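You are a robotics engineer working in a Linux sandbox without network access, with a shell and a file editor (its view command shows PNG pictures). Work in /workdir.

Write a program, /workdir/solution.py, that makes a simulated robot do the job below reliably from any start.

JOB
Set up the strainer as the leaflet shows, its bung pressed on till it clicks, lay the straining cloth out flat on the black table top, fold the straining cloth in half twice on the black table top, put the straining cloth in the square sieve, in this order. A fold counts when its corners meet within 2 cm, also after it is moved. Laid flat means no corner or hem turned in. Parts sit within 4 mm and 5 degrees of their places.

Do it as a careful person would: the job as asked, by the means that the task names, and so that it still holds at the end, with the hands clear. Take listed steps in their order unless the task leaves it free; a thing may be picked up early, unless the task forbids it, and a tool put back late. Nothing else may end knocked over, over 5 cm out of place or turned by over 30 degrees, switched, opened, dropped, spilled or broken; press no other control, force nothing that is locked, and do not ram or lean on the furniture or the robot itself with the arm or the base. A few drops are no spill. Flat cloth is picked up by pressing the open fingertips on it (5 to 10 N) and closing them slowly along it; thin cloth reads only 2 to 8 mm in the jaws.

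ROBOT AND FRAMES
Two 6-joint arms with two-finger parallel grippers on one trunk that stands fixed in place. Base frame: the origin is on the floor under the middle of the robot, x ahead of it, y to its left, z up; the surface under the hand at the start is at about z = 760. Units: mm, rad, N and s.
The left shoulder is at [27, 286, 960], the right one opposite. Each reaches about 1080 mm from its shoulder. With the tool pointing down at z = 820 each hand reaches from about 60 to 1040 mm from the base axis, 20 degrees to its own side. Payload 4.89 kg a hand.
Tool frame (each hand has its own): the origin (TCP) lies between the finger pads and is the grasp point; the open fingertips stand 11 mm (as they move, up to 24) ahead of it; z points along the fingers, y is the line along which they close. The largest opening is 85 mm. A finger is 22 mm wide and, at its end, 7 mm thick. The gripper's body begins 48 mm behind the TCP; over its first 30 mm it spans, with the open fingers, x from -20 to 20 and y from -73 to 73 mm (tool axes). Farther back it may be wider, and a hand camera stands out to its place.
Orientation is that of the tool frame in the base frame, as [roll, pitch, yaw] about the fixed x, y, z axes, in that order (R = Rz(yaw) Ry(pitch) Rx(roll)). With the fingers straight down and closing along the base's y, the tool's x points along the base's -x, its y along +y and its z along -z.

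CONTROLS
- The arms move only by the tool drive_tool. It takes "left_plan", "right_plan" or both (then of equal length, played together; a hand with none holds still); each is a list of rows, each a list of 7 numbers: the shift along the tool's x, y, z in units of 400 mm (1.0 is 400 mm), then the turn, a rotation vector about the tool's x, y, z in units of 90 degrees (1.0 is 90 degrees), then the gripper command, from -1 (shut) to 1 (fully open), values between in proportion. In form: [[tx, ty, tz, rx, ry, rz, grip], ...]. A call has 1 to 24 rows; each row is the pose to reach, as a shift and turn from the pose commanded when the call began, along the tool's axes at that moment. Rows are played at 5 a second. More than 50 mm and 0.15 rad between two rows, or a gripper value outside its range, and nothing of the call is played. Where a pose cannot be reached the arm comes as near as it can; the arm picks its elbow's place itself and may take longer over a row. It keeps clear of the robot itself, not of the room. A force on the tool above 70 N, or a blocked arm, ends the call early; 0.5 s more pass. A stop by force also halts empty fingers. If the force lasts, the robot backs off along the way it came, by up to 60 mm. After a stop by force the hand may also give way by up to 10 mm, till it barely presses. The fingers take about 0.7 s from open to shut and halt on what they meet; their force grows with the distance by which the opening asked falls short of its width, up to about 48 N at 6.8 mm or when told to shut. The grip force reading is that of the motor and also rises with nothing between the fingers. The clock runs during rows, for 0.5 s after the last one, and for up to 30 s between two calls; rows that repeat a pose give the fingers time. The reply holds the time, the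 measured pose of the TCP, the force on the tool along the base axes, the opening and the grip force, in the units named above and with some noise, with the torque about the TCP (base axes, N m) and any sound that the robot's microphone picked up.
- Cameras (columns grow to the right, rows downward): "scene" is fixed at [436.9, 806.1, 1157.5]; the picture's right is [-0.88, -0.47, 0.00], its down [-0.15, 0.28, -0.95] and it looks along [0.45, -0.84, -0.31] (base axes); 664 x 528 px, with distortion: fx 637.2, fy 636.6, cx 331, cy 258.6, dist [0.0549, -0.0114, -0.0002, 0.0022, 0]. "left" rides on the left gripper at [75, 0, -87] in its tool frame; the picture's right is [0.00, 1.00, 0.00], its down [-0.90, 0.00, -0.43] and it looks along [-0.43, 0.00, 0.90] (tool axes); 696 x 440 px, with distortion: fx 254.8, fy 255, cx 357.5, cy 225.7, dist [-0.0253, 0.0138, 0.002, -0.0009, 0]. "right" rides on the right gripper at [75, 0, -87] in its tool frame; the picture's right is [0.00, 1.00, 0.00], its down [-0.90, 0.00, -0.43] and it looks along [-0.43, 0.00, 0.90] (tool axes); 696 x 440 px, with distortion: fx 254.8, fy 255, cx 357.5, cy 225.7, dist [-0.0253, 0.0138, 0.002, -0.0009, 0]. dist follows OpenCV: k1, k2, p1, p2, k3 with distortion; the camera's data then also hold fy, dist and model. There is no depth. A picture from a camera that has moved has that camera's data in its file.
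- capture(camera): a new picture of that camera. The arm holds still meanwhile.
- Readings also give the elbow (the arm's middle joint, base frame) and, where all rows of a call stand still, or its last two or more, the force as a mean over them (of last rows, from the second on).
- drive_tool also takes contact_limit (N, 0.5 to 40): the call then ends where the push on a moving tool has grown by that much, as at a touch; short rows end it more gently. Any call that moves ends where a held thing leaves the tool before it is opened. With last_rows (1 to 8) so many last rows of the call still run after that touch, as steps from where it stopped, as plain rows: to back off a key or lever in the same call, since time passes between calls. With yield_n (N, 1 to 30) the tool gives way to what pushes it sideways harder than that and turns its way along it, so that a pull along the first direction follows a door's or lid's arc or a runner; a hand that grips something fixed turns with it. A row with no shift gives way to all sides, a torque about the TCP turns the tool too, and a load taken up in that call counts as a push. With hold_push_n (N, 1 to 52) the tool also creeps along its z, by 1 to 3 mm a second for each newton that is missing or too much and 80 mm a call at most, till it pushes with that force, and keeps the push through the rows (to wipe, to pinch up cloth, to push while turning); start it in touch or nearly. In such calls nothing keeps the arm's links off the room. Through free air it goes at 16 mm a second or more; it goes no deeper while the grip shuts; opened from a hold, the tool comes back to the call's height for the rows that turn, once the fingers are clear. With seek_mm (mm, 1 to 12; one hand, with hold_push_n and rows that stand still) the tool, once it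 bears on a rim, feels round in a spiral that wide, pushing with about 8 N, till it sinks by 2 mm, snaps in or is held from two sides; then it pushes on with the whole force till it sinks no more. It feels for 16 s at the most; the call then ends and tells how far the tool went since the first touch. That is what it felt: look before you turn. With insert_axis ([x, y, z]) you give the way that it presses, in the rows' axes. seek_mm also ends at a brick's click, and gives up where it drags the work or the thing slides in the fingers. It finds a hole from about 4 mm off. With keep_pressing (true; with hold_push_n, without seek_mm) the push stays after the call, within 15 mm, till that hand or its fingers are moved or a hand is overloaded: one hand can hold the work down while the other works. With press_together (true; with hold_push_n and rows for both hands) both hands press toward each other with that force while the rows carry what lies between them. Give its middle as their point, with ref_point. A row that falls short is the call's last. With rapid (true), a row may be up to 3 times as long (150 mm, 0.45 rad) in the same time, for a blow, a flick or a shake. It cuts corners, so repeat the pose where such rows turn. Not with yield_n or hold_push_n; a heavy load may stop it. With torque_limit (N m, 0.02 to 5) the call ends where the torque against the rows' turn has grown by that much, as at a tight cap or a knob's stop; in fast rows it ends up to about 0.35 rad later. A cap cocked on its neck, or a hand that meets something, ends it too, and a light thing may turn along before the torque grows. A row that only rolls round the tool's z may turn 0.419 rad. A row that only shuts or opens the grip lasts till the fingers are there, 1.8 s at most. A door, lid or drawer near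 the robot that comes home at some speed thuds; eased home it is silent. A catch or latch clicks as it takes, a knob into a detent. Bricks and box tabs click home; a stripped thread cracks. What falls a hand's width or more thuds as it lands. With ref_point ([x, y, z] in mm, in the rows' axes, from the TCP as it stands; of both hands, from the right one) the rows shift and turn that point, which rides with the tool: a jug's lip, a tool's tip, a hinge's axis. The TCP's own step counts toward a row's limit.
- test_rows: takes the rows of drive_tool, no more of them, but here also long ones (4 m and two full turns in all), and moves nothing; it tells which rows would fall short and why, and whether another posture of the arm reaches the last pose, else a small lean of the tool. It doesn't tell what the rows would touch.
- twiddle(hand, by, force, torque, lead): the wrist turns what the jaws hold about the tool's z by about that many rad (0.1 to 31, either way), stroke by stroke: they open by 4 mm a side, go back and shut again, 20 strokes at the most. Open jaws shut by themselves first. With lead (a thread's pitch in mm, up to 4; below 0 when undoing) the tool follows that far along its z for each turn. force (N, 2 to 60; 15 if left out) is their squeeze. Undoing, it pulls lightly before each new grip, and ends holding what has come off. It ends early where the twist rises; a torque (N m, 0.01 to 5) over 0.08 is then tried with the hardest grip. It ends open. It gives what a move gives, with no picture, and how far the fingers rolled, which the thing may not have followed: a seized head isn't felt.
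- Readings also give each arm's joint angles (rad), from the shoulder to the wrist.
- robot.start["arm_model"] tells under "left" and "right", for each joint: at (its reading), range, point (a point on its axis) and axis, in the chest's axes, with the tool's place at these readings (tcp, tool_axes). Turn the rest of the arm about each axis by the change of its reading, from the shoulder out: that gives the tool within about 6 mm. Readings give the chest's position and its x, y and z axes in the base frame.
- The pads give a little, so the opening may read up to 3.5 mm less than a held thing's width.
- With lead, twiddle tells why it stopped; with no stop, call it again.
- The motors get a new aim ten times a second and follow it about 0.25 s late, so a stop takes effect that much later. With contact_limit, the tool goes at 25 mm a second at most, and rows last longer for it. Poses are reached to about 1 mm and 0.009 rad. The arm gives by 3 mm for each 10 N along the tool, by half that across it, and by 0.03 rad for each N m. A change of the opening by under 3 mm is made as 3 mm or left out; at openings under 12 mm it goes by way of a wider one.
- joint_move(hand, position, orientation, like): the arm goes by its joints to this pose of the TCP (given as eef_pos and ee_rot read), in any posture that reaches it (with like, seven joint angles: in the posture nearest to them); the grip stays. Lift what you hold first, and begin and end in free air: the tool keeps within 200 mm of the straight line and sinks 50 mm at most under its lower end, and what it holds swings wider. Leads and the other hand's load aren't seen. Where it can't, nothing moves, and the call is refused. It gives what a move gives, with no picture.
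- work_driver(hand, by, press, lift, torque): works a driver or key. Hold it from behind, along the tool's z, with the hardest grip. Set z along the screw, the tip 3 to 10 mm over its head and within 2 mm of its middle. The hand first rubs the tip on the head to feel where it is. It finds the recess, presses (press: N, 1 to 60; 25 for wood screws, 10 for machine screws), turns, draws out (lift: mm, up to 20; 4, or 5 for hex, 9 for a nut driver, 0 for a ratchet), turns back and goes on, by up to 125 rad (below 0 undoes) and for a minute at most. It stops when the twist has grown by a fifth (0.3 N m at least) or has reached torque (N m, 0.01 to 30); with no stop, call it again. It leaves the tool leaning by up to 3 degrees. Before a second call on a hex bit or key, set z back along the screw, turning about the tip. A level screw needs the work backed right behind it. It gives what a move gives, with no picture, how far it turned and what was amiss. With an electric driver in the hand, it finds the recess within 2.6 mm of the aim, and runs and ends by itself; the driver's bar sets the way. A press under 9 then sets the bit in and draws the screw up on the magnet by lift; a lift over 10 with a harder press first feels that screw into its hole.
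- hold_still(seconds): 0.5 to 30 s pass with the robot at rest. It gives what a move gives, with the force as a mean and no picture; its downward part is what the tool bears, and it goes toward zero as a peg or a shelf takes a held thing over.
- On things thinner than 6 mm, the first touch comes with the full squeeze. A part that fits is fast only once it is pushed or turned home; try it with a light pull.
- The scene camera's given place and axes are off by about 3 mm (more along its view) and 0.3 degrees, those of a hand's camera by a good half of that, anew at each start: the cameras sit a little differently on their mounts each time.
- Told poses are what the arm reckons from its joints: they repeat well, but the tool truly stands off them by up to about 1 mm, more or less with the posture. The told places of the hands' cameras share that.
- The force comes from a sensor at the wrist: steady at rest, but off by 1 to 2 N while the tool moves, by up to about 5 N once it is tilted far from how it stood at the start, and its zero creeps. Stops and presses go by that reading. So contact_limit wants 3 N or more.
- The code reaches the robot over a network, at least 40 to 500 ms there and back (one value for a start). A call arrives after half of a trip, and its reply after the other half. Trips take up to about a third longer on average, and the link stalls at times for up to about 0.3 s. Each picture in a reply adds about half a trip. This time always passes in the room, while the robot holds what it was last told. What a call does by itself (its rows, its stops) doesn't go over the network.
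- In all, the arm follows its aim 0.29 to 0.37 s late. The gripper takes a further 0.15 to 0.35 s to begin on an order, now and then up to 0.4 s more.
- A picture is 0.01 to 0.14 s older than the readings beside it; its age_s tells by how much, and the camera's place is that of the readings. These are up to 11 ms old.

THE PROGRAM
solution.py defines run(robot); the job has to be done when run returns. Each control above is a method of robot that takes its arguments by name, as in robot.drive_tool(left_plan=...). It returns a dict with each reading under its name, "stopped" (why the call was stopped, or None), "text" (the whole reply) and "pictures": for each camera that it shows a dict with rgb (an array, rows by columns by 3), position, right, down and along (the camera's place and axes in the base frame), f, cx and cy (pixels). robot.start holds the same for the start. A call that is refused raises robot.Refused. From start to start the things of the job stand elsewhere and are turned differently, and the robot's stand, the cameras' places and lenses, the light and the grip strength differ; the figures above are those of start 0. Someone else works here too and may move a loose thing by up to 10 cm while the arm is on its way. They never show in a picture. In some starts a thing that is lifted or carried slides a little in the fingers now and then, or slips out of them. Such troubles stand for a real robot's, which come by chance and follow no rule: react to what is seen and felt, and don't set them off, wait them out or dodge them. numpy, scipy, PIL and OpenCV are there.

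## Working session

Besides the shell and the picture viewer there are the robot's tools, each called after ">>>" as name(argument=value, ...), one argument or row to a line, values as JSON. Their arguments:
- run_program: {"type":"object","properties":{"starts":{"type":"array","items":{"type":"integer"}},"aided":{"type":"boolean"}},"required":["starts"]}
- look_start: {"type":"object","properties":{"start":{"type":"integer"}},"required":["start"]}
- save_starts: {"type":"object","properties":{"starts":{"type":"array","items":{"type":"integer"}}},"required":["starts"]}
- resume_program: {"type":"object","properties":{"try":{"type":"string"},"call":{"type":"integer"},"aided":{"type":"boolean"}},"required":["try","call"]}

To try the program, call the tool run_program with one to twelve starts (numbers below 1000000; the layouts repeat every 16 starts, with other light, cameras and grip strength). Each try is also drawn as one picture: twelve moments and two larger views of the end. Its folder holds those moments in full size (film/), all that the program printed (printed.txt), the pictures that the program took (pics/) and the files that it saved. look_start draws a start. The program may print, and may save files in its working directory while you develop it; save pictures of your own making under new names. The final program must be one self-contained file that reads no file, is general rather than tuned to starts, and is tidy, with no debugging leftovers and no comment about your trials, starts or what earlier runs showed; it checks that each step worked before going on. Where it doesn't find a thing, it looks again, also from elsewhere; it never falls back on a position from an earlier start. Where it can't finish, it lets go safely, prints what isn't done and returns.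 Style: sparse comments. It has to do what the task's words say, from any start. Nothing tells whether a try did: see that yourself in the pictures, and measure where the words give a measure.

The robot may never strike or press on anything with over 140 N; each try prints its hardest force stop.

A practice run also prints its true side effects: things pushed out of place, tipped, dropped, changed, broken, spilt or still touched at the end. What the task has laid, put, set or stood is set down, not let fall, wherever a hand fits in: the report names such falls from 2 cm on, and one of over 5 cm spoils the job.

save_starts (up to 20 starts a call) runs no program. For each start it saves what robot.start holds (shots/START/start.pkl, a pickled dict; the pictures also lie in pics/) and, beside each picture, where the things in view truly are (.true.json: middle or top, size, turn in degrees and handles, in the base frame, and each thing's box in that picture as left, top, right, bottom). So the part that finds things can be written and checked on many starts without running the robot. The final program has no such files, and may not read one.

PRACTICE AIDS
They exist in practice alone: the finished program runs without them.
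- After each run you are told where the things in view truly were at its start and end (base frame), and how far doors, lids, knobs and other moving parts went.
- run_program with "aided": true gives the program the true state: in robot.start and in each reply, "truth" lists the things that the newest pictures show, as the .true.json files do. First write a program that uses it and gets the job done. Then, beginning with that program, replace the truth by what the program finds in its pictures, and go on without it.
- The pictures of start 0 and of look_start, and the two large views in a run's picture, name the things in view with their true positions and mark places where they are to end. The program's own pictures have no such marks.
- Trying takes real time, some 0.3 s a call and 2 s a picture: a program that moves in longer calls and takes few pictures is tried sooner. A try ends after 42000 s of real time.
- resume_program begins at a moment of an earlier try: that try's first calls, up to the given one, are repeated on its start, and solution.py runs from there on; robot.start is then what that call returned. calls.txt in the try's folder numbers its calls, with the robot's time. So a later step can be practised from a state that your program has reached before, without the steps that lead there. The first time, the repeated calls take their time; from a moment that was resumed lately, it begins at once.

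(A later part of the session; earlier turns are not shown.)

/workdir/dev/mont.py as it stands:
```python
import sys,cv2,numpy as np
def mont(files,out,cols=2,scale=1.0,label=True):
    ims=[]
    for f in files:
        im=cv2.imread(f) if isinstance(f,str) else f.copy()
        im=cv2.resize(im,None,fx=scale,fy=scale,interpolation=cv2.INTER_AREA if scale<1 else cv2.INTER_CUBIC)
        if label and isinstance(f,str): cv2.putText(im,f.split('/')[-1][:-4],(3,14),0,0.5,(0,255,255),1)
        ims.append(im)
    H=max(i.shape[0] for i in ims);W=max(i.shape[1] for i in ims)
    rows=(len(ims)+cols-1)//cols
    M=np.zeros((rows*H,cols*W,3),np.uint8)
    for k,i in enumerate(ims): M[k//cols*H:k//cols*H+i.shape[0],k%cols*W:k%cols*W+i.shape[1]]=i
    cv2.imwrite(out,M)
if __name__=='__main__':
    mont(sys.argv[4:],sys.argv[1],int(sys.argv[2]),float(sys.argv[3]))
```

```bash
cd /workdir; sed -n 1,370p dev/f_strainer.py
```

```text
# ---------------------------------------------------------------- the job

class Bench:
    """Finding things, and the grasps that all parts share."""

    def __init__(self, robot):
        self.table = Table()
        self.arms = Arms(robot, self.table)
        self.pan = self.sieve = self.sighting = self.lead = None

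    def overview(self, shift=0.0):
        views = []
        for x, lean in ((400.0, -0.1), (690.0, 0.0)):
            self.arms.move_all({h: [(at(self.arms.pos(h), max(self.arms.pos(h)[2], TABLE + 300)),),
                                    ([x + shift, y + shift, TABLE + 440], down(0, lean), 85.0)]
                                for h, y in zip(HANDS, (260, -210))}, 48.0)
            views += [self.arms.look(h) for h in HANDS]
        return views

    def survey(self):
        table = self.table
        for shift in (0.0, 60.0, -50.0):
            views = self.overview(shift)
            pan = search_pan(views)
            if pan is not None and table.find_top(views) and table.find_board(views) and table.find_leaflet(views):
                break
        else:
            raise GiveUp("the table, the pan, the board or the leaflet can't be seen")
        self.set_pan(pan)
        table.trim_top()
        self.note_loose_things(views)
        return views

    def note_loose_things(self, views):
        table = self.table
        sieve = search_sieve(views, table.grid)
        if sieve is not None:
            self.mark_sieve(sieve)
        cloth = table.cloth_in(views)
        if cloth is not None:
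            table.things["cloth"] = morph(cloth, cv2.MORPH_DILATE, 1), CLOTH_HEAP

    def set_pan(self, pose):
        self.pan = pose
        grid = self.table.grid
        outer, inner = (grid.polygon(square(pose, pose[2], PAN_SIDE + extra)) for extra in (2, -12))
        self.table.things.update(pan=(outer, PAN_HEIGHT), walls=(outer & ~inner, PAN_HEIGHT))

    def mark_sieve(self, pose):
        self.table.mark("sieve", square(pose, pose[3], SIEVE_SIDE + 2), pose[2] - TABLE + 2)

    def pan_point(self, x=0.0, y=0.0, z=0.0):
        return at(self.pan, TABLE) + turn(UP * self.pan[2]) @ [x, y, z]

    def calibrate_on_pan(self):
        """Measures the pan from several sides, and with it how the left camera sits on its hand."""
        arms = self.arms
        for _ in range(3):
            rim = self.pan_point(z=PAN_HEIGHT)
            radial = bearing(rim - arms.base["left"])
            views = [arms.inspect("left", rim, radial + h, height, ahead)
                     for h, height, ahead in ((0.1, 300, 50), (1.6, 250, 30), (-1.3, 260, 30), (-1.3, 170, 40))]
            pose, mount, share = fit_outline(views, [v.grey for v in views], pan_outline, self.pan, [20, 20, 0.2], 2,
                                             (9, 4, 2.5, 2), arms.mount["left"])
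            notches = notch_evidence(views, pose)
            print("pan", pose, mount, share, notches)
            if share > 0.8 and abs(notches) > 1.5:
                pose[2] = wrap(pose[2] + (notches < 0) * np.pi / 2, np.pi)
                arms.mount["left"] = mount
                return self.set_pan(pose)
            self.search_for_pan()
        raise GiveUp("the pan can't be made out")

    def search_for_pan(self):
        pose = search_pan(self.overview(np.random.uniform(-40, 40)))
        if pose is not None:
            self.set_pan(pose)

    def recheck_pan(self, view):
        """Follows small shifts of the pan; a large one is a mishap."""
        for reaches in ((4, 2.5, 2), (14, 7, 3, 2)):
            pose, _, share = fit_outline([view], [view.grey], pan_outline, self.pan, [3, 3, 0.03], 2, reaches)
            if share > 0.7:
                break
        print("recheck", pose - self.pan, share)
        if share < 0.55:
            raise PanMoved("the pan isn't where it was")
        self.set_pan(pose)

    def best_pose(self, hand, options, opening, without):
        """Of (position, rotation, merit) the best one that the hand reaches without touching anything else."""
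        arms, points = self.arms, gripper_points(opening)
        maps = [self.table.heights(without, margin) for margin in (0, 6, 15)]
        best = None
        for p, R, merit, *rest in options:
            slack = min(arms.slack(hand, p, R), arms.slack(hand, p + UP * 110, R))
            clear = [arms.clearance(p, R, points, heights) > -1.5 for heights in maps]
            score = merit + min(slack, 40) / 40 + 3 * clear[0] + sum(clear)
            hard = arms.clearance(p, R, points, self.table.heights(without + ("cloth",))) if not clear[0] else 0
            if slack > 0 and hard > -1.5 and (best is None or score > best[0]):
                best = score, p, R, *rest
        return None if best is None else best[1:]

    def grasp(self, hand, p, R, opening, shut, widths, still_there=None):
        """Goes down to p with the fingers open, shuts them, and checks that they hold something of that width."""
        arms = self.arms
        arms.travel(hand, p + UP * 32, R, opening)
        if still_there and not still_there(arms.look(hand)):
            raise Mishap("it has been moved")
        touched = arms.move(hand, p, R, step=5.0, contact_limit=6)
        if touched and arms.pos(hand)[2] > p[2] + 6:
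            arms.move(hand, p + UP * 50)
            raise Mishap("the fingers met something on the way down")
        if touched:
            arms.move(hand, arms.pos(hand) + UP * 0.8)
        arms.jaws(hand, shut)
        if not widths[0] < arms.width(hand) < widths[1]:
            arms.jaws(hand, opening)
            arms.move(hand, p + UP * 50)
            raise Mishap("the fingers didn't get hold of it")

    def let_go(self, hand, opening, rise=45.0):
        arms = self.arms
        arms.jaws(hand, opening)
        arms.load[hand] = np.zeros((0, 3))
        arms.move(hand, arms.pos(hand) + UP * rise, step=20.0)

    def set_down(self, hand, p, R, opening):
        """Lowers what the hand holds till it stands, about at the pose p, and lets go."""
        arms = self.arms
        arms.travel(hand, p + UP * 14, R, step=32.0)
        arms.move(hand, p - UP * 8, R, step=4.0, contact_limit=4)
        self.let_go(hand, opening)

    def free_spot(self, size, yaws, without=(), near=(480.0, 0.0), hands=HANDS):
        """The place and yaw for a rectangle on the bare table, within the hands' reach and near a given place."""
        grid, room = self.table.grid, self.table.room(without).astype(np.float32)
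        reach = np.max([np.linalg.norm(grid.xy - self.arms.base[h][:2], axis=2) for h in hands], axis=0)
        cost = 0.03 * np.linalg.norm(grid.xy - near[:2], axis=2)
        cost += np.maximum(reach - 760, 0) + np.maximum(340 - grid.xy[..., 0], 0)
        half = norm(size) / 2 + grid.step
        window = Grid((-half, -half), (half, half), grid.step)
        best = None
        for k, yaw in enumerate(yaws):
            kernel = window.polygon(square((0, 0), yaw, *size)).astype(np.uint8)
            taken = cv2.filter2D((room == 0).astype(np.float32), -1, kernel / kernel.sum())
            score = np.minimum(cv2.erode(room, kernel), 30) - 300 * taken - cost - 0.5 * k
            cell = np.unravel_index(np.argmax(score), grid.shape)
            if best is None or score[cell] > best[0]:
                best = score[cell], grid.place(cell), yaw
        return best[1:]

    def recover(self):
        """After a mishap: sets down whatever a hand still holds, and lifts both hands clear."""
        arms = self.arms
        arms.rest()
        for hand in HANDS:
            try:
                if len(arms.load[hand]):
                    self.lead = arms.pos(hand) + arms.rot(hand) @ arms.load[hand].mean(0)
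                if len(arms.load[hand]) and arms.width(hand) > 0.6 and arms.asked[hand] < arms.width(hand):
                    p, R = arms.pos(hand), arms.rot(hand)
                    load = arms.load[hand] @ R.T
                    middle, size, angle = cv2.minAreaRect(load[:, :2].astype(np.float32))
                    spot, _ = self.free_spot(np.array(size) + 60, [np.radians(angle)], near=p, hands=(hand,))
                    self.set_down(hand, at(spot - middle, TABLE - load[:, 2].min()), R, arms.width(hand) + 16)
                    self.lead = spot
            except Mishap as mishap:
                print("while setting down:", mishap)
            arms.load[hand] = np.zeros((0, 3))
            try:
                if arms.asked[hand] < 14:
                    arms.jaws(hand, arms.width(hand) + 14)
                arms.move(hand, at(arms.pos(hand), max(arms.pos(hand)[2], TABLE + 150)), step=25.0)
            except Mishap as mishap:
                print("while lifting clear:", mishap)

    def persist(self, what, step, tries):
        """Repeats a step till it reports that its work is done."""
        for _ in range(tries):
            try:
                if step():
                    print("done:", what)
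                    return
            except Mishap as mishap:
                print(f"{what}: {mishap}")
                self.recover()
                self.sighting = None
                if isinstance(mishap, PanMoved):
                    self.search_for_pan()
                    self.calibrate_on_pan()
        raise GiveUp(f"no success with {what}")


class Strainer(Bench):
    """The leaflet's steps: bung, bars, sieve."""

    def __init__(self, robot):
        super().__init__(robot)
        self.filled, self.misses, self.strays = set(), [], []
        self.pressed = False

    def look_round(self):
        views = self.overview(np.random.uniform(-40, 40))
        self.note_loose_things(views)
        return views

    def nearer_hand(self, p, reach=860):
        return "left" if norm((p[:3] - self.arms.base["left"])[:2]) < reach or p[1] > -60 else "right"

    # ------------------------------------------------------------ bung

    def measure_bung(self, hand, near):
        """The bung's middle, the direction of its closed end, and a picture from above."""
        radial = bearing(near - self.arms.base[hand])
        views = [self.arms.inspect(hand, near, radial, 230, 100)]
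        outline = red_blob(views[0], near)
        if outline is not None:
            near = views[0].on_plane(outline.mean(0), near[2])
        views.append(self.arms.inspect(hand, near, radial, 180, 0))
        found = fit_bung(views, near) or fit_bung(views[1:], near)
        if found is None:
            raise Mishap("the bung isn't where it was")
        centre, axis = found
        if centre[2] < TABLE + BUNG_SIZE / 2 + 5 and not self.table.grid.value(self.table.things["pan"][0], centre)[0]:
            centre = views[1].on_plane(views[1].project(centre), TABLE + BUNG_SIZE / 2)
        view = views[1]
        if axis[2] < 0.5:
            view = self.arms.inspect(hand, centre, radial + wrap(bearing(axis) - radial, np.pi), 160, 110)
            axis = axis * np.sign(axis @ (view.pos - centre))
        return centre, -axis if shows_hole(view, centre, axis) else axis, views[1]

    def take_bung(self, hand, centre, view, frames, bite):
        """Grips the bung in the best of some (rotation, merit), keeping the fingertips off the cloth."""
        arms, options = self.arms, []
        light = np.log(whiteness(view) + 20)
        for R, merit in frames:
            p = centre - R[:, 2] * (tip_length(BUNG_SIZE) - bite)
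            feet = box_corners(np.linspace(-13, 13, 7), (-27, -22, -18, -15, 15, 18, 22, 27), (0,))
            feet = at(centre, TABLE + 6) + feet @ turn(UP * heading_of(R)).T
            swing = abs(wrap(heading_of(R) - heading_of(arms.rot(hand))))
            options.append((p, R, merit - 0.1 * swing - 12 * view.sample(light, feet).mean()))
        pose = self.best_pose(hand, options, 36, ("bung", "pan", "cloth"))
        if pose is None:
            return None
        self.grasp(hand, *pose, 36, 17, (19.5, 26))
        p, R = arms.pos(hand), arms.rot(hand)
        held = R.T @ (centre - p) * [1, 0, 1]
        arms.load[hand] = held + box_corners((-12, 12), (-12, 12), (-12, 12)) @ R
        arms.move(hand, p + UP * 25, step=12.0)
        return held

    def put_bung_down(self, hand, held, frames):
        place = at(self.free_spot(np.array([90.0, 90.0]), [0.0])[0], TABLE + BUNG_SIZE / 2)
        options = []
        for swing in np.radians(np.arange(-180, 180, 15)):
            for R in (turn(UP * swing) @ R for R in frames):
                options.append((place - R @ held, R, -0.2 * abs(wrap(heading_of(R) - heading_of(self.arms.rot(hand))))))
        pose = self.best_pose(hand, options, 36, ())
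        if pose is None:
            raise Mishap("no way to set the bung down")
        self.set_down(hand, *pose, 44)
        return place

    def turn_bung(self, hand, centre, axis, view):
        """Gives a bung that isn't upright a quarter turn, or else brings it to where there is room for that."""
        lying = abs(axis[2]) < 0.5
        headings = bearing(axis) + np.array([0, np.pi]) if lying else np.radians(np.arange(-180, 180, 20))
        frames = [(down(h, lean), 0.0) for h in headings for lean in (0.58, -0.99)
                  if not lying or lean * (toward(h) @ axis) < 0]
        held = self.take_bung(hand, centre, view, frames, 2.0)
        if held is not None:
            R = self.arms.rot(hand)
            return self.put_bung_down(hand, held, [turn(unit(np.cross(UP, R[:, 2])) * np.pi / 2) @ R])
        held = self.take_bung(hand, centre, view, [(down(h, lean), -abs(lean)) for h in headings for lean in (0, 0.3, -0.3)], 5.0)
        if held is None:
            raise Mishap("no way to reach the bung")
        return self.put_bung_down(hand, held, [self.arms.rot(hand)])

    def press_bung(self, held):
        """Sets the held bung on the nipple and pushes till it clicks."""
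        arms = self.arms
        grip = arms.rot("left")
        nipple = self.pan_point(z=NIPPLE_TOP + BUNG_SIZE / 2)
        options = []
        for swing in np.radians(np.arange(-180, 180, 15)):
            R = turn(UP * swing) @ grip
            options.append((nipple - R @ held, R, -0.2 * abs(wrap(heading_of(R) - bearing(nipple - arms.base["left"])))))
        pose = self.best_pose("left", options, 40, ("pan",))
        if pose is None:
            raise Mishap("no way to reach the nipple")
        p, R = pose
        arms.travel("left", p + UP * 130, R, step=36.0)
        self.recheck_pan(arms.look("left"))
        p = self.pan_point(z=NIPPLE_TOP + BUNG_SIZE / 2) - R @ held
        arms.move("left", p + UP * 8, R, step=30.0)
        arms.settle("left", p + UP * 8, R)
        arms.sounds = ""
        arms.move("left", p - UP * 16, R, step=3.0, contact_limit=6)
        print("touch", arms.pos("left") - p, arms.force("left"))
        arms.load["left"] = np.zeros((0, 3))
        if not self.clicked():
            seek = {"seek_mm": 4} if arms.pos("left")[2] > p[2] - 3 else {}
            arms.play({"left": [(arms.pos("left"), arms.rot("left"), 0.0)] * 8},
                      hold_push_n=45, insert_axis=(R.T @ -UP).tolist(), **seek)
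        print("pushed", arms.pos("left") - p, arms.force("left"))
        self.let_go("left", 40, 70)

    def clicked(self):
        return "snap" in self.arms.sounds or "click" in self.arms.sounds

    def push_bung_home(self, centre):
        """Presses on the bung's top with the shut fingertips."""
        arms = self.arms
        top = centre + UP * (BUNG_SIZE / 2 + tip_length(0))
        options = [(top, down(h), -abs(wrap(h - heading_of(arms.rot("left"))))) for h in np.radians(np.arange(0, 360, 15))]
        pose = self.best_pose("left", options, 0, ("pan",))
        if pose is None:
            raise Mishap("no way to reach the nipple")
        arms.travel("left", top + UP * 60, pose[1], 0.0)
        arms.move("left", top + UP * 6, pose[1], step=25.0)
        arms.settle("left", top + UP * 6, pose[1])
        arms.move("left", top - UP * 8, pose[1], step=3.0, contact_limit=6)
        arms.play({"left": [(arms.pos("left"), arms.rot("left"), 0.0)] * 15}, hold_push_n=52)
        print("pressed", arms.pos("left") - top, arms.force("left"))
        arms.move("left", top + UP * 60, step=20.0)

    def fit_bung_step(self):
        if self.sighting is None:
            self.sighting = search_bung(self.look_round(), self.table.grid)
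            if self.sighting is None:
                return False
        near, self.sighting = self.sighting, None
        hand = self.nearer_hand(near)
        centre, axis, view = self.measure_bung(hand, near)
        print("bung", centre, axis, centre - self.pan_point())
        if axis[2] < 0.5:
            self.sighting = self.turn_bung(hand, centre, axis, view)
            return False
        if norm((centre - self.pan_point())[:2]) < 100:
            self.recheck_pan(view)
        if norm((centre - self.pan_point())[:2]) < 5:
            if centre[2] < TABLE + BUNG_SEAT + 4 and (self.clicked() or self.pressed):
                return True
            self.push_bung_home(centre)
            self.pressed = True
        else:
            frames = [(down(h, lean), -2 * lean) for h in np.radians(np.arange(-180, 180, 15)) for lean in (0, 0.15, 0.3)]
            held = self.take_bung(hand, centre, view, frames, 2.0)
            if held is None:
                raise Mishap("no way to reach the bung")
            if hand == "right":
                self.sighting = self.put_bung_down(hand, held, [self.arms.rot(hand)])
                return False
            self.press_bung(held)
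        self.sighting = self.pan_point(z=BUNG_SEAT)
        return False

    # ------------------------------------------------------------ bars

    def seat(self, notch):
        return self.pan_point(0, NOTCHES[notch], NOTCH_FLOOR + BAR_HEIGHT / 2)

    def loose_bars(self, view, z, near=None):
        """The bars in a picture that aren't in their notches."""
        table = self.table
        window = () if near is None else (near[:2] - 280, near[:2] + 280)
        return [b for b in search_bars(view, z, *window)
                if table.grid.value(table.top & (table.leaflet == 0), b)[0]
```

```bash
cd /workdir; sed -n 370,720p dev/f_strainer.py
```

```text
                if table.grid.value(table.top & (table.leaflet == 0), b)[0]
                and all(norm(view.on_plane(view.project(b[:3]), self.seat(n)[2]) - self.seat(n)) > 25 for n in self.filled)]

    def find_bar(self):
        """A loose bar: where one was last lost, else on the rails, else anywhere."""
        arms, table = self.arms, self.table
        board = table.grid.xy[table.things["board"][0]]
        places = [(board[board[:, 0] < board[:, 0].min() + 200].mean(0), "right", BAR_ON_RAILS)]
        if self.lead is not None:
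            places.insert(0, (self.lead, self.nearer_hand(at(self.lead, TABLE)), TABLE + 12))
        self.lead = None
        for place, hand, z in places:
            view = arms.inspect(hand, at(place, z), bearing(at(place, z) - arms.base[hand]) * (z < BAR_ON_RAILS), 340, 70)
            bars = [b for b in self.loose_bars(view, z, place) if not self.missed(b) and bar_clarity(view, b) > 0.25]
            if bars:
                return min(bars, key=lambda b: b[0] if z == BAR_ON_RAILS else norm(b[:2] - place[:2]))
        self.filled = self.seated_bars()
        if len(self.filled) == 3:
            return None
        bars = [(bar_clarity(v, b) - self.missed(b), b) for v in self.look_round()
                for z in (TABLE + 12, TABLE + 50) for b in self.loose_bars(v, z)]
        return max(bars, key=lambda b: b[0])[1] if bars else None

    def missed(self, bar):
        return sum(norm(bar[:2] - miss[:2]) < 25 for miss in self.misses)

    def measure_bar(self, hand, near):
        """A bar's pose, seen from its side and from above, and whether it lies flat. Other bars go on the map."""
        arms = self.arms
        radial = bearing(near[:3] - arms.base[hand])
        across = radial + wrap(near[3] + np.pi / 2 - radial, np.pi)
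        levels = (near[2], TABLE + 8, TABLE + 38, TABLE + 66)
        views = [arms.inspect(hand, near[:3], across, 215, 100)]
        found = next((bars for bars in (self.loose_bars(views[0], z, near) for z in levels) if bars), None)
        if found is None:
            self.misses.append(near)
            raise Mishap("the bar isn't where it was")
        first, *others = sorted(found, key=lambda b: norm(b[:2] - near[:2]))
        across = radial + wrap(first[3] + np.pi / 2 - radial, np.pi)
        views.append(arms.inspect(hand, first[:3], across, 190, 0))

        def starts():
            yield first
            for z in levels:
                for second in self.loose_bars(views[1], z, first):
                    if abs(wrap(second[3] - first[3], np.pi)) < 0.4 and norm(second[:2] - first[:2]) < 70:
                        yield from (bar_from_ends(views, [first, second]) + [0, 0, 0, 0, k] for k in (0, 0.12, -0.12))

        pose, share = first, 0.0
        for start in starts():
            fit = fit_outline(views, [whiteness(v) for v in views], bar_outline, start, [20, 20, 15, 0.2, 0.2], 3, (12, 6, 3, 2))
            if fit[2] > share and TABLE < fit[0][2] < TABLE + 100:
                pose, _, share = fit
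            if share > 0.88:
                break
        print("bar", pose, share)
        if share < 0.45 or share < 0.8 and bar_clarity(views[0], pose) < 0.15:
            self.misses.append(near)
            raise Mishap("the bar can't be made out")
        if hand == "right" and share > 0.9 and not arms.mount[hand].any() and abs(pose[2] - BAR_ON_RAILS) < 8:
            pose = self.calibrate_on_bar(views, pose, across)
        self.note_bars(others, pose)
        return pose, share > 0.88 and abs(pose[4]) < 0.05

    def note_bars(self, seen, replaced=None):
        """Puts loose bars on the map, in place of those that were noted near a pose."""
        self.strays = [b for b in self.strays if replaced is None or norm(b[:2] - replaced[:2]) > 130] + list(seen)
        taken = [self.table.grid.polygon(square(b, b[3], BAR_LENGTH, BAR_WIDTH)) for b in self.strays]
        height = max([b[2] - TABLE + BAR_HEIGHT / 2 for b in self.strays], default=0.0)
        self.table.things["bars"] = np.any(taken + [np.zeros_like(self.table.top)], axis=0), height

    def calibrate_on_bar(self, views, pose, across):
        """A bar on its rails lies at a known height, which tells how the right camera sits on its hand."""
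        radial = bearing(pose[:3] - self.arms.base["right"])
        views = views + [self.arms.inspect("right", pose[:3], across + 1.5 * np.sign(radial - across + 1e-6), 240, 60)]
        start = np.r_[pose[:2], BAR_ON_RAILS, pose[3], 0]
        fitted, mount, share = fit_outline(views, [whiteness(v) for v in views], bar_outline, start,
                                           [20, 20, 0.3, 0.2, 0.002], 3, (9, 4, 2.5, 2), np.zeros(6))
        print("calibrated", fitted, mount * [1, 1, 1, 1000, 1000, 1000], share)
        if share < 0.85:
            return pose
        self.arms.mount["right"] = mount
        return fitted

    def bar_grips(self, pose):
        """Tool poses on a bar: best a little off its middle, so that the camera sees the nearer head."""
        for flip in (0, np.pi):
            frame = bar_frame(pose) @ turn(UP * flip)
            for lean, roll in ((0, 0), (0.15, 0), (0, 0.35), (0, -0.35)):
                R = frame @ down(0, lean, roll)
                z = tip_length(BAR_WIDTH) * np.cos(lean) + 11 * np.sin(lean) - BAR_HEIGHT / 2 + 1.2 + 14 * abs(roll)
                for x in (30, 55, 85):
                    p = pose[:3] + frame @ [-x - z * np.tan(lean), -z * np.tan(roll), z]
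                    yield p, R, -0.06 * x - 4 * lean - 15 * abs(roll), down(0, lean).T, x < 60 and roll == 0

    def take_bar(self, hand, pose, flat):
        """The held bar's middle and axes in the tool's frame, and whether that grip will do for the notches."""
        grip = (self.best_pose(hand, self.bar_grips(pose), 28, ("board", "pan"))
                or self.best_pose(hand, self.bar_grips(pose), 20, ("board", "pan", "bars")))
        if grip is None:
            self.misses.append(pose)
            raise Mishap("no way to reach the bar")
        p, R, frame, neat = grip
        if flat:
            self.grasp(hand, p, R, 28, 0, (7, 13), lambda view: self.bar_fit(view, pose)[1] > 0.5)
        else:
            self.grasp(hand, p + R[:, 2] * 3, R, 32, 0, (7, 17))
        centre = self.arms.rot(hand).T @ (pose[:3] - self.arms.pos(hand)) * [1, 0, 1]
        self.arms.load[hand] = centre + box_corners(np.linspace(-121, 121, 13), (-10, 10), (-6, 5)) @ frame.T
        self.arms.move(hand, self.arms.pos(hand) + UP * 30, step=15.0)
        return centre, frame, neat and flat

    def bar_fit(self, view, pose):
        """Fits a bar that lies under the camera, starting from where its near head shows."""
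        axis = bar_frame(pose)[:, 0] * np.sign(bar_frame(pose)[:, 0] @ view.tool[:, 0])
        xs = BAR_LENGTH / 2 + np.arange(-26, 26.0)
        line = pose[:3] + np.outer(xs, axis) + UP * BAR_HEIGHT / 2
        level = np.log(view.sample(whiteness(view), line) + 20)
        fall = (level[:-3] - level[3:]) * view.sees(line)[3:]
        if fall.max() < 0.15:
            return pose, 0.0
        start = np.r_[pose[:3] + axis * (xs[np.argmax(fall)] + 1.5 - BAR_LENGTH / 2), pose[3:]]
        pose, _, share = fit_outline([view], [whiteness(view)], bar_outline, start, [4, 4, 3, 0.02, 0.05], 3, (12, 6, 3, 2))
        return pose, share

    def bar_in_hand(self, view, centre, frame):
        """The held bar's middle and axes in the tool's frame, as the picture shows them."""
        p, R = self.arms.pos("left"), self.arms.rot("left")
        axis = R @ frame[:, 0]
        start = np.r_[p + R @ centre, bearing(axis), -np.arcsin(axis[2])]
        pose, share = self.bar_fit(view, start)
        print("in hand", R.T @ (pose[:3] - p) - centre, np.degrees(pose[3:] - start[3:]), share)
        if share < 0.55:
            raise Mishap("the bar has slid in the fingers")
        return R.T @ (pose[:3] - p), R.T @ bar_frame(pose)

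    def insert_bar(self, notch, centre, frame):
        """Slides the bar sideways on the rim under a light push till it sinks into its notches."""
        arms = self.arms

        def tool_pose(flip):
            target = turn(UP * (self.pan[2] + flip))
            R = target @ frame.T
            return self.seat(notch) - R @ centre, R, target

        def ease(flip):
            p, R, _ = tool_pose(flip)
            slack = min(arms.slack("left", p, R), arms.slack("left", p + UP * 130, R))
            return min(slack, 40) - 4 * abs(wrap(heading_of(R) - heading_of(arms.rot("left"))))

        flip, rim = max((0, np.pi), key=ease), PAN_HEIGHT - NOTCH_FLOOR
        p, R, _ = tool_pose(flip)
        arms.travel("left", p + UP * 110, R, step=36.0)
        for along, sweep in ((0, 0), (0, 1.6), (0, -2.6), (1.5, 2.6), (-1.5, -2.6), (0, 4)):
            view = arms.look("left")
            self.recheck_pan(view)
            centre, frame = self.bar_in_hand(view, centre, frame)
            p, R, axes = tool_pose(flip)
            if sweep:
                arms.move("left", p + axes @ [along, 0, rim + 3], R, step=10.0)
                aside = sweep * np.interp(np.arange(24), [0, 3, 8, 18, 23], [0, 0.1, 1, -1, 0])
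                arms.play({"left": [(p + axes @ [along, y, rim + 3], R, 0.0) for y in aside]},
                          hold_push_n=3, insert_axis=(R.T @ -UP).tolist())
                print("insert", along, sweep, axes.T @ (arms.pos("left") - p), arms.force("left"), arms.torque("left"))
                if arms.pos("left")[2] < p[2] + rim - 2:
                    arms.move("left", at(arms.pos("left"), p[2] - 4), step=3.0, contact_limit=7)
                print("  down", axes.T @ (arms.pos("left") - p), arms.force("left"), arms.torque("left"))
                if arms.pos("left")[2] < p[2] + 5:
                    return self.let_go("left", 22, 50)
            arms.move("left", p + UP * (rim + 14), R, step=25.0)
        raise Mishap("the bar doesn't go into its notches")

    def seated_bars(self):
        """Which notches hold a bar, going by two pictures of the pan."""
        radial = bearing(self.pan_point() - self.arms.base["left"])
        across = radial + wrap(self.pan[2] + np.pi / 2 - radial, np.pi)
        views = [self.arms.inspect("left", self.pan_point(z=PAN_HEIGHT), across, 260, ahead) for ahead in (100, 10)]
        self.recheck_pan(views[1])
        seated = set()
        for notch in range(3):
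            start = np.r_[self.seat(notch), self.pan[2], 0]
            pose, _, share = fit_outline(views, [whiteness(v) for v in views], bar_outline, start,
                                         [3, 3, 5, 0.02, 0.05], 3, (4, 2.5, 2))
            print("seated?", notch, pose - start, share)
            if share > 0.55 and norm(pose[:3] - start[:3]) < 4.5 and abs(pose[4]) < 0.03:
                seated.add(notch)
        return seated

    def fit_bars_step(self):
        arms = self.arms
        if len(self.filled) == 3:
            self.filled = self.seated_bars()
            return len(self.filled) == 3
        near, self.sighting = self.find_bar() if self.sighting is None else self.sighting, None
        if near is None:
            return False
        hand = self.nearer_hand(near, 800)
        self.lead = near
        centre, frame, neat = self.take_bar(hand, *self.measure_bar(hand, near))
        if hand == "left" and neat:
            notch = min(set(range(3)) - self.filled)
            self.insert_bar(notch, centre, frame)
            self.filled.add(notch)
            self.lead = None
            return False
        side = np.sign(wrap(bearing(arms.rot(hand) @ frame[:, 0])))
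        spot, yaw = self.free_spot(np.array([BAR_LENGTH, 70]), side * np.radians([90, 70, 110, 45, 20]))
        # Let go aslant, a bar that may be on its side comes to lie flat.
        R = turn(UP * yaw) @ turn([0 if neat else -0.7 * side, 0, 0]) @ frame.T
        self.set_down(hand, at(spot, TABLE + (BAR_HEIGHT / 2 if neat else 16)) - R @ centre, R, 28 if neat else 19)
        self.sighting = np.r_[spot, TABLE + BAR_HEIGHT / 2, yaw, 0]
        self.note_bars([self.sighting])
        return False

    # ------------------------------------------------------------ sieve

    def measure_sieve(self, hand, near):
        arms = self.arms
        radial = bearing(near[:3] - arms.base[hand])
        views = [arms.inspect(hand, near[:3], radial, 300, 90)]
        found = search_sieve(views, self.table.grid)
        if found is None:
            raise Mishap("the sieve isn't where it was")
        if norm(found[:2] - near[:2]) > 25:
            near = found
        views.append(arms.inspect(hand, near[:3], radial + 0.8, 240, 10))
        pose, _, share = fit_outline(views, [greenness(v) for v in views], sieve_outline, near,
                                     [20, 20, 15, 0.2, 0.1, 0.1], 2, (16, 8, 4, 2.5))
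        print("sieve", pose, share)
        if share < 0.6:
            raise Mishap("the sieve can't be made out")
        self.mark_sieve(pose)
        return pose

    def sieve_grips(self, pose):
        """Tool poses on the middle of each wall, with the sieve's axes seen from that wall."""
        for wall in range(4):
            frame = sieve_frame(pose) @ turn(UP * wall * np.pi / 2)
            for heading in (np.pi / 2, -np.pi / 2):
                p = pose[:3] + frame @ [SIEVE_SIDE / 2 - SIEVE_WALL / 2, 0, tip_length(0) - SIEVE_BITE]
                yield p, frame @ down(heading), frame

    def take_sieve(self, hand, pose):
        """Grips the wall from which the sieve can be brought to its next place."""
        options = []
        self.relay = self.free_spot(np.full(2, SIEVE_SIDE + 10), np.radians([0, 15, -15, 30, -30, 45]), ("sieve",))
        for p, R, frame in self.sieve_grips(pose):
            held = R.T @ (pose[:3] - p), R.T @ frame
            ahead = self.sieve_target(hand, *held)
            if ahead is not None:
                swing = abs(wrap(heading_of(R) - heading_of(ahead[1])))
                options.append((p, R, ahead[2] - 0.15 * swing + (p[2] - pose[2]) / 20, held))
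        grip = self.best_pose(hand, options, 30, ("sieve", "board", "pan", "walls"))
        if grip is None:
            return None
        p, R, (centre, frame) = grip

        def still_there(view):
            now, _, share = fit_outline([view], [greenness(view)], sieve_outline, pose, [3, 3, 3, 0.02, 0.02, 0.02], 2, (9, 4, 2.5))
            print("still", now - pose, share)
            return share > 0.7

        self.grasp(hand, p, R, 30, 0, (0.4, 8), still_there)
        centre = centre + R.T @ (p - self.arms.pos(hand)) * [1, 0, 1]
        edge = np.linspace(-105, 105, 8)
        self.arms.load[hand] = centre + box_corners(edge, edge, (-SIEVE_HEIGHT - 6, 0)) @ frame.T
        del self.table.things["sieve"]
        self.arms.move(hand, self.arms.pos(hand) + UP * 35, step=12.0)
        return centre, frame

    def sieve_target(self, hand, centre, frame):
        """The best tool pose, and its merit, for setting the sieve down: in the pan, or where the left hand gets at it."""
        arms = self.arms
        if hand == "left":
            place, yaw = self.pan_point(z=NOTCH_FLOOR + BAR_HEIGHT + SIEVE_HEIGHT), self.pan[2]
        else:
            place, yaw = at(self.relay[0], TABLE + SIEVE_HEIGHT), self.relay[1]
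        heights, points = self.table.heights(("pan", "walls", "sieve", "cloth"), 12), gripper_points(30)
        options = []
        for k in range(4):
            R = turn(UP * (yaw + k * np.pi / 2)) @ frame.T
            p = place - R @ centre
            slack = min(arms.slack(hand, p, R), arms.slack(hand, p + UP * 110, R))
            if slack > 0 and arms.clearance(p, R, points, heights) > 0:
                options.append((p, R, min(slack, 60) / 60 - norm((p - arms.base[hand])[:2]) / 1000))
        return max(options, key=lambda o: o[2]) if options else None

    def insert_sieve(self, centre, frame):
        """Lowers the sieve where it goes deepest: it may have sagged in the fingers."""
        arms = self.arms
        p, R, _ = self.sieve_target("left", centre, frame)
        arms.travel("left", p + UP * 60 + unit(at(R @ centre, 0)) * 36, R, step=30.0)
        view = arms.look("left")
        view.clear[morph(view.tint(1) > 0.09, cv2.MORPH_DILATE, 6)] = 0
        self.recheck_pan(view)
        p, R, _ = self.sieve_target("left", centre, frame)
        above = PAN_HEIGHT - NOTCH_FLOOR - BAR_HEIGHT + 22

        def lower(nudge):
            q = p + R @ [*nudge, 0]
            arms.move_all({"left": [(at(arms.pos("left"), max(arms.pos("left")[2], p[2] + above)),), (q + UP * above, R)]}, 20.0)
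            arms.move("left", q - UP * 4, R, step=3.0, contact_limit=5)
            print("insert", nudge, arms.pos("left") - q, arms.force("left"), arms.torque("left"))
            return arms.pos("left")[2] - p[2]

        stops = {}
        for nudge in ((0, 0), (4, 0), (-4, 0), (0, 4), (0, -4)):
            stops[nudge] = lower(nudge)
            if stops[nudge] < 4:
                break
        else:
            lower(min(stops, key=lambda nudge: stops[nudge] + 0.5 * norm(nudge)))
        self.let_go("left", 18, 50)

    def fit_sieve_step(self):
        if self.sighting is None:
            self.sighting = search_sieve(self.look_round(), self.table.grid)
            if self.sighting is None:
                return False
        near, self.sighting = self.sighting, None
        hand = self.nearer_hand(near, 800)
        pose = self.measure_sieve(hand, near)
        place = self.pan_point(z=NOTCH_FLOOR + BAR_HEIGHT + SIEVE_HEIGHT)
        print("sieve off", pose[:3] - place, np.degrees(wrap(pose[3] - self.pan[2], np.pi / 2)))
        if norm(pose[:2] - place[:2]) < 3.0 and abs(pose[2] - place[2]) < 3.5 and norm(pose[4:6]) < 0.025:
            self.sieve = pose
            return True
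        held = self.take_sieve(hand, pose)
        if held is None:
            raise Mishap("no way to reach the sieve")
        if hand == "left":
            self.insert_sieve(*held)
            self.sighting = np.r_[place, self.pan[2], 0, 0]
        else:
            p, R, _ = self.sieve_target(hand, *held)
            self.set_down(hand, p, R, 30)
            self.sighting = np.r_[p + R @ held[0], self.relay[1], 0, 0]
        self.mark_sieve(self.sighting)
        return False

    def set_up(self):
        views = self.survey()
        self.calibrate_on_pan()
        self.sighting = search_bung(views, self.table.grid)
        self.persist("the bung", self.fit_bung_step, 8)
        self.persist("the bars", self.fit_bars_step, 20)
        self.table.things.pop("bars", None)
        self.sighting = search_sieve(views, self.table.grid)
        self.persist("the sieve", self.fit_sieve_step, 10)
```

```bash
cd /workdir; cat dev/z_dev.py dev/m8.py dev/m9.py dev/st.py dev/t.py; nproc; free -g
```

```text
import pickle, builtins, traceback, time, os, re
np.set_printoptions(precision=2, suppress=True, linewidth=200, legacy="1.25")
_S = {"t": 0.0, "n": 0, "meta": [], "calls": 0}
_m = re.search(r"start(\d+)", os.getcwd())
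START = int(_m.group(1)) if _m else -1

def print(*a, **k):
    with open("log.txt", "a") as f:
        builtins.print(f"[{_S['calls']} {_S['t']:.0f}s p{_S['n']}]", *a, file=f)

class Spy:
    def __init__(self, robot):
        self._r, self.start, self.Refused = robot, robot.start, robot.Refused
        self.truth = robot.start.get("truth")
        if "arm_model" not in self.start or "left_eef_pos" not in self.start:
            self.start = dict(self.hold_still(seconds=0.5))
            self.start["arm_model"] = {"left": {"point": [[60, 420, 0]]}, "right": {"point": [[60, -420, 0]]}}
    def __getattr__(self, name):
        f = getattr(self._r, name)
        def call(**k):
            r = f(**k)
            _S["calls"] += 1
            _S["t"] = r.get("time", _S["t"])
            if name == "capture":
                self.truth = r.get("truth"); self.pic = r["pictures"][k["camera"]]
            extra = [l for l in r["text"].split("\n") if not l.startswith(("left_", "right_", "chest", "time", "taken")) and "as much as was" not in l and "joints allow" not in l and "every row" not in l]
            if extra: print("   >>", " | ".join(extra)[:130 if name == "test_rows" else 300])
            return r
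        return call

_look = Arms.look
def _look2(self, camera):
    v = _look(self, camera)
    _S["n"] += 1
    pic = {k: x for k, x in self.robot.pic.items() if k != "rgb"}
    _S["meta"].append(dict(pic=pic, cam=camera, opening=self.width(camera) if camera in HANDS else None, mount=self.mount.get(camera),
                           truth=self.robot.truth, call=_S["calls"], tag=_S.pop("tag", None), now={k: x for k, x in self.now.items() if k not in ("pictures", "text", "truth", "arm_model")}))
    pickle.dump(_S["meta"], open("meta.pkl", "wb"))
    v.truth = self.robot.truth
    for t in v.truth or []:
        if t["name"] == "straining cloth" and _S.get("cloth"):
            K = np.array(t["own_corners"])
            print("   truth", K.astype(int).tolist(), t["top_z"], t["lies_open"], np.linalg.norm(K - np.roll(K, -1, 0), axis=1).astype(int))
    return v
Arms.look = _look2

def peek(job, tag=None):
    _S["tag"] = tag
    v = job.arms.look("scene")
    t = [t for t in v.truth or [] if t["name"] == "straining cloth"]
    return np.array(t[0]["own_corners"]) if t else None

_recover = Bench.recover
def _recover2(self):
    _S["mishaps"] = _S.get("mishaps", 0) + 1
    if _S["mishaps"] > _S.get("cap", 7): raise GiveUp("dev cap")
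    _recover(self)
Bench.recover = _recover2

def run(robot):
    try:
        main(Spy(robot))
    except BaseException:
        print(traceback.format_exc())
        builtins.print(traceback.format_exc().splitlines()[-1])


def main(robot):
    job = Job(robot)
    job.set_up()
    _S["cloth"] = True; _S["rounds"] = 8; _S["mishaps"] = 0
    pickle.dump(dict(table=job.table.__dict__ | {"grid": None}, pan=job.pan, sieve=job.sieve, mount=job.arms.mount), open("state.pkl", "wb"))
    job.do_cloth()

def main(robot):
    job = resumed(robot)
    _S["rounds"] = 6; _S["cap"] = 2
    job.do_cloth()
import sys,base64,zlib,os
exec(open('/workdir/dev/t.py').read())
d='/workdir/runs/'+sys.argv[1]
if os.path.exists(d+'/state.pkl'): st=pickle.load(open(d+'/state.pkl','rb'))
else:
    r=Run(d);t=table_of(r);b=Bench.__new__(Bench);b.table=t
    tr={x['name']:x for m in r.meta for x in (m['truth'] or []) if 'centre' in x}
    yaw=lambda x:np.radians([v for k,v in x.items() if 'turn' in k or 'yaw' in k][0])
    pan=np.r_[tr['straining pan']['centre'][:2],yaw(tr['straining pan'])];b.set_pan(pan)
    b.note_loose_things([r[n] for n in range(1,5)])
    sv=np.r_[tr['square sieve']['centre'][:2],844.5,pan[2],0,0]
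    st=dict(table=t.__dict__|{'grid':None},pan=pan,sieve=sv,mount={m['cam']:m['mount'] for m in r.meta})
st['table']['leaflet']=st['table']['leaflet'].round()
open('/workdir/dev/stdata.py','w').write('''
def resumed(robot):
    import zlib, base64
    st = pickle.loads(zlib.decompress(base64.b64decode(%r)))
    job = Job(robot)
    job.table.__dict__.update(st["table"] | {"grid": job.table.grid})
    job.pan, job.sieve, job.arms.mount = st["pan"], st["sieve"], st["mount"]
    job.table.mark("sieve", square(job.sieve, job.sieve[3], SIEVE_SIDE), job.sieve[2] - TABLE + 2)
    pickle.dump(st, open("state.pkl", "wb"))
    _S["cloth"] = True
    return job
''' % base64.b64encode(zlib.compress(pickle.dumps(st))))
import sys,glob,json,pickle,time
sys.path.insert(0,'/workdir/dev')
for _f in sorted(glob.glob('/workdir/dev/[a-y]_*.py')): exec(compile(open(_f).read(),_f,'exec'))
from mont import mont
_S={}
np.set_printoptions(precision=2,suppress=True,linewidth=200)
def load(f,mount=None,opening=85):
    d=pickle.load(open(f,'rb'))
    pic,r=d[0],d[1]
    if len(d)>2:
        opening=d[2]
        if mount is None: mount=d[3]
    v=View(pic,None if pic['rgb'].shape[0]==528 else opening,mount);v.reply=r
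    return v
def things(r,name): return [t for t in r['truth'] if t['name']==name and 'centre' in t]
def bgr(v): return v.rgb[...,::-1].copy()
def dots(im,px,col=(0,0,255),r=1):
    for p in np.atleast_2d(px):
        if np.isfinite(p).all(): cv2.circle(im,(int(p[0]*16),int(p[1]*16)),r*16,col,-1,cv2.LINE_AA,4)
    return im
class Run:
    def __init__(s,d):
        s.d=d if '/' in d else glob.glob(f'/workdir/runs/{d}')[0]
        s.meta=pickle.load(open(s.d+'/meta.pkl','rb'));s.files=sorted(glob.glob(s.d+'/pics/*.png'),key=lambda f:int(f.split('/')[-1].split('_')[0]))[-len(s.meta):]
    def __len__(s): return len(s.meta)
    def __getitem__(s,n):
        n=n-1 if n>0 else n
        m=s.meta[n];pic=dict(m['pic']);pic['rgb']=cv2.imread(s.files[n])[...,::-1]
        v=View(pic,m['opening'],m['mount']);v.meta=m;v.truth=m['truth'];return v
    def show(s,ns,out='/workdir/tmp/a.png',cols=3,scale=.7):
        ims=[]
        for n in ns:
            im=cv2.imread(s.files[n-1 if n>0 else n]);cv2.putText(im,f'p{n}',(5,22),0,.8,(0,255,255),2);ims.append(im)
        mont(ims,out,cols,scale)
def topview(v,c,half=230,step=1.6,z=762):
    g=Grid((c[0]-half,c[1]-half),(c[0]+half,c[1]+half),step)
    im=np.ascontiguousarray(v.sample(v.rgb,g.plane(z))[::-1,::-1,::-1])
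    to=lambda xy:(np.array(g.shape)-1-g.cell(xy))[...,::-1]
    return im,to
def sheet(pattern,tags,out='/workdir/tmp/a.png',cols=6,half=230,step=1.8,centre=None):
    ims=[]
    runs=sorted(glob.glob('/workdir/runs/'+pattern),key=lambda d:(d.split('/')[-1][:3],int(d.split('start')[-1])))
    for tag in tags:
        for d in runs:
            r=Run(d)
            for n,m in enumerate(r.meta):
                if m.get('tag')==tag:
                    v=r[n+1];t=[t for t in (v.truth or []) if t['name']=='straining cloth']
                    if m['cam']=='scene':
                        c=v.project(np.array(t[0]['centre'])).astype(int);s=int(half/step)
                        im=cv2.getRectSubPix(bgr(v),(2*s,2*s),(float(c[0]),float(c[1])))
                    else:
                        im,to=topview(v,t[0]['centre'] if t else centre,half,step)
                        for i,k in enumerate(t[0]['own_corners'] if t else []):
                            p=to(v.on_plane(v.project(np.array(k)),762));dots(im,p,(0,0,255),2);cv2.putText(im,str(i),(int(p[0])+3,int(p[1])-3),0,.45,(255,0,0),1)
                    cv2.putText(im,f"{d.split('start')[-1]} {tag} p{n+1}",(3,14),0,.45,(0,255,255),1);ims.append(im)
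    mont(ims,out,cols,1)
def table_of(r):
    views=[r[n] for n in range(1,5)]
    b=Bench.__new__(Bench);b.table=Table();t=b.table
    pan=search_pan(views);t.find_top(views);t.find_board(views);t.find_leaflet(views);b.set_pan(pan);t.trim_top()
    return t
def cloth_truth(v):
    t=[t for t in (v.truth or []) if t['name']=='straining cloth']
    return t[0] if t else None
def story(d,out='/workdir/tmp/a.png',cols=6,step=2.2,first=1,half=250,ret=False):
    r=Run(d);ims=[];last=None
    for n,m in enumerate(r.meta):
        if n+1<first or not m.get('tag'): continue
        v=r[n+1];t=cloth_truth(v)
        if t is None: continue
        im,to=topview(v,t['centre'],half,step)
        for i,k in enumerate(t['own_corners']):
            p=to(v.on_plane(v.project(np.array(k)),762));dots(im,p,(0,0,255),2);cv2.putText(im,str(i),(int(p[0])+3,int(p[1])-3),0,.45,(255,0,0),1)
        cv2.putText(im,f"{d.split('start')[-1]} {m['tag']} p{n+1} {t['lies_open']}",(3,14),0,.45,(0,255,255),1);ims.append(im)
    if ret: return ims
    mont(ims,out,cols,1)
2
               total        used        free      shared  buff/cache   available
Mem:               3           0           3           0           0           3
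Swap:              0           0           0
```

```bash
cd /workdir; cat dev/m4.py; cat dev/m6.py; cat dev/m7.py; cat dev/c_parts.py | sed -n '/def cloth_mask/,/^def /p'; ls runs | tail -60 | tr '\n' ' '
```

```text
def main(robot):
    _S["cloth"] = True
    job = X(robot); a = job.arms
    K = job.corners("start")
    a.park("left")
    R = down(0)
    for x in (408, 470, 530):
        a.travel("right", [x, 175, TABLE + 24 + 40], R, 0.0)
        if VAR == 1:
            a.move("right", [x, 175, TABLE + 24 + 10], step=10.0, contact_limit=4)
            print("sweep from", a.pos("right"), a.force("right"))
            a.move("right", a.pos("right") + [0, 58, 0], step=6.0)
        else:
            a.move("right", [x, 195, TABLE + 24 + 30], step=10.0)
            a.move("right", [x, 195, TABLE + 24], step=4.0, contact_limit=3)
            p = a.pos("right")
            print("wipe from", a.pos("right"), a.force("right"))
            a.play({"right": [(p + [0, y, 0], R, 0.0) for y in np.arange(0, 31, 3.)]}, hold_push_n=2)
        a.move("right", a.pos("right") + UP * 40, step=20.0)
        K = job.corners("s")
    a.move("right", [470, 140, TABLE + 180], R, 85.0)
    K = job.corners("fold2", "right")
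    if VAR == 1:
        o = toward(np.radians(-46)); q = np.array([552., 72, 0]) - o * 24; g = 68; L = 200; half = 112; inset = 24; yaw = np.radians(-36); R = down(bearing(o)); flip = 0
    else:
        o = toward(np.radians(134)); q = K.mean(0) - o * 28; g = 76; L = 200; half = 112; inset = 28; yaw = np.radians(144); R = down(bearing(-o)); flip = np.pi
    grip = {"right": (q, R, g)}
    job.approach(grip)
    if not job.pinch(grip): raise Mishap("empty")
    p = a.pos("right")
    a.move_all({"right": [(p - o * 30 + UP * 60,), (p - o * L * 0.7 + UP * (L + 60),)]}, 15.0)
    job.corners("mid")
    o = toward(yaw); R = down(yaw - flip)
    c = np.array([766., -334, 772])
    a.move("right", c - o * (half - 20) + UP * (L + 60), R, step=25.0)
    e = c + o * (half - inset)
    a.move_all({"right": [(c - o * (half - 20) + UP * (L + 30),), (e - o * 12 + UP * 55,), (e + UP * 32,)]}, 10.0)
    job.corners("laid")
    a.move("right", a.pos("right") - UP * 15, step=4.0, contact_limit=4)
    p = a.pos("right")
    a.play({"right": [(p + R[:, 0] * 0.3 * (k % 2), R, x) for k, x in enumerate((0, 0, 0, *np.arange(13, 46, 4), 46, 46, 46))]}, hold_push_n=3)
    a.move("right", a.pos("right") + UP * 80, step=15.0)
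    K = job.over("fold2", [756, -334], "right", height=260)
    gaps(K, [(0, 2), (1, 2), (3, 2)])

def main(robot):
    _S["cloth"] = True
    job = X(robot); a = job.arms
    K = job.corners("start")
    A, B = (K[0] + K[1]) / 2, (K[2] + K[3]) / 2
    v = unit((B - A) * [1, 1, 0]); d = np.cross(UP, v)
    m = (A + B) / 2
    if VAR == 1:
        a.park("right")
        grips = {"left": (m + d * 76, down(bearing(-d)), 50)}
        c = m + d * 76
    else:
        grips = {"left": (m + d * 20, down(bearing(d), 0.25), 50), "right": (m + d * 134, down(bearing(-d), 0.25), 50)}
        c = m + d * 77
    hanger(job, grips, v, c + v * 70, 135, lean=0.7, g=28)
    K = job.over("fold1", c, height=260)
    gaps(K, [(0, 2), (1, 2), (3, 2)])

def main(robot):
    job = Bench(robot); a = job.arms
    out = []
    def test(poses):
        plans = {}
        for hand, (p, R) in poses.items():
            p0, R0 = a.pos(hand), a.rot(hand)
            plans[hand + "_plan"] = [np.r_[R0.T @ (p - p0) / 400, Rotation.from_matrix(R0.T @ R).as_rotvec() / (np.pi / 2), -1].tolist()]
        r = robot._r.test_rows(**plans)
        out.append((poses, r["text"]))
        return r
    print(robot.start["arm_model"])
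    rng = np.random.default_rng(0)
    for k in range(260):
        c = np.array([rng.uniform(400, 750), rng.uniform(-50, 150), 790.])
        ang = rng.uniform(-1.6, 1.6); d = toward(np.pi / 2 + ang); span = rng.uniform(70, 200)
        lean = rng.choice([0, 0.15, 0.3]); roll = rng.choice([0, 0, 0.4, -0.4, 0.7, -0.7])
        poses = {h: (c + s * d * span / 2, turn(d * roll) @ down(bearing(-s * d), lean)) for h, s in zip(HANDS, (1, -1))}
        r = test(poses)
        if k < 8: print(c, ang, span, lean, roll, list(r.keys()), r["text"])
    pickle.dump(out, open("tests.pkl", "wb"))
def cloth_mask(view, zone):
    """The pixels of light, sharply outlined stuff within zone; gleams on the table have soft outlines."""
    zone = zone & (view.clear > 0)
    level = np.log(cv2.GaussianBlur(view.grey, (0, 0), 0.8) + 10)
    smooth = cv2.GaussianBlur(view.colour, (0, 0), 2.0)
    warmth = (smooth[..., :2].mean(2) - smooth[..., 2]) / (smooth.mean(2) + 10)
    coloured = np.max([view.tint(0) - 0.12, view.tint(1), view.tint(2)], axis=0) > 0.1
    zone &= ~morph(coloured, cv2.MORPH_DILATE, 2)
    if zone.sum() < 500:
        return np.zeros_like(zone)
    dark = zone & (level <= np.percentile(level[zone], 30))
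    score = level - np.median(level[dark]) + 7 * np.clip(warmth - np.median(warmth[dark]), -0.1, 0.1)
    score = ndimage.median_filter(score, 3)
    slope = np.hypot(cv2.Sobel(level, cv2.CV_32F, 1, 0), cv2.Sobel(level, cv2.CV_32F, 0, 1)) / 8
    top = np.percentile(score[zone], 99)
    seeds = np.zeros(zone.shape, np.int32)
    seeds[~zone | morph(score < 0.3 * top, cv2.MORPH_ERODE, 1)] = 1
    seeds[morph(zone & (score > 0.68 * top), cv2.MORPH_ERODE, 1)] = 2
    relief = np.clip(level * 80 - 250, 0, 255).astype(np.uint8)
    mask = cv2.watershed(cv2.merge([relief] * 3), seeds) != 1
    mask &= zone
    keep = np.zeros_like(mask)
    sharp = cv2.dilate(slope, disc(2))
    for blob in blobs(ndimage.binary_fill_holes(mask), 150):
        rim = blob & ~morph(blob, cv2.MORPH_ERODE, 1) & morph(zone, cv2.MORPH_ERODE, 3)
        if rim.sum() > 20 and np.median(sharp[rim]) > 0.08:
            keep |= blob
    return keep

008_start18 008_start19 008_start21 008_start23 008_start24 008_start26 008_start31 009_start0 009_start1 010_start0 010_start1 011_start1 011_start17 011_start33 011_start49 011_start65 011_start81 012_start17 013_start17 014_start17 015_start17 016_start17 017_start17 018_start17 019_start17 020_start17 021_start17 022_start17 023_start17 024_start17 025_start17 026_start17 027_start17 028_start17 029_start17 030_start17 031_start0 031_start14 031_start15 031_start2 031_start3 031_start8 032_start0 032_start14 032_start15 032_start2 032_start5 032_start8 033_start10 033_start4 033_start6 033_start7 033_start8 033_start9 034_start17 035_start17 036_start17 037_start1 038_start9 039_start9 
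```

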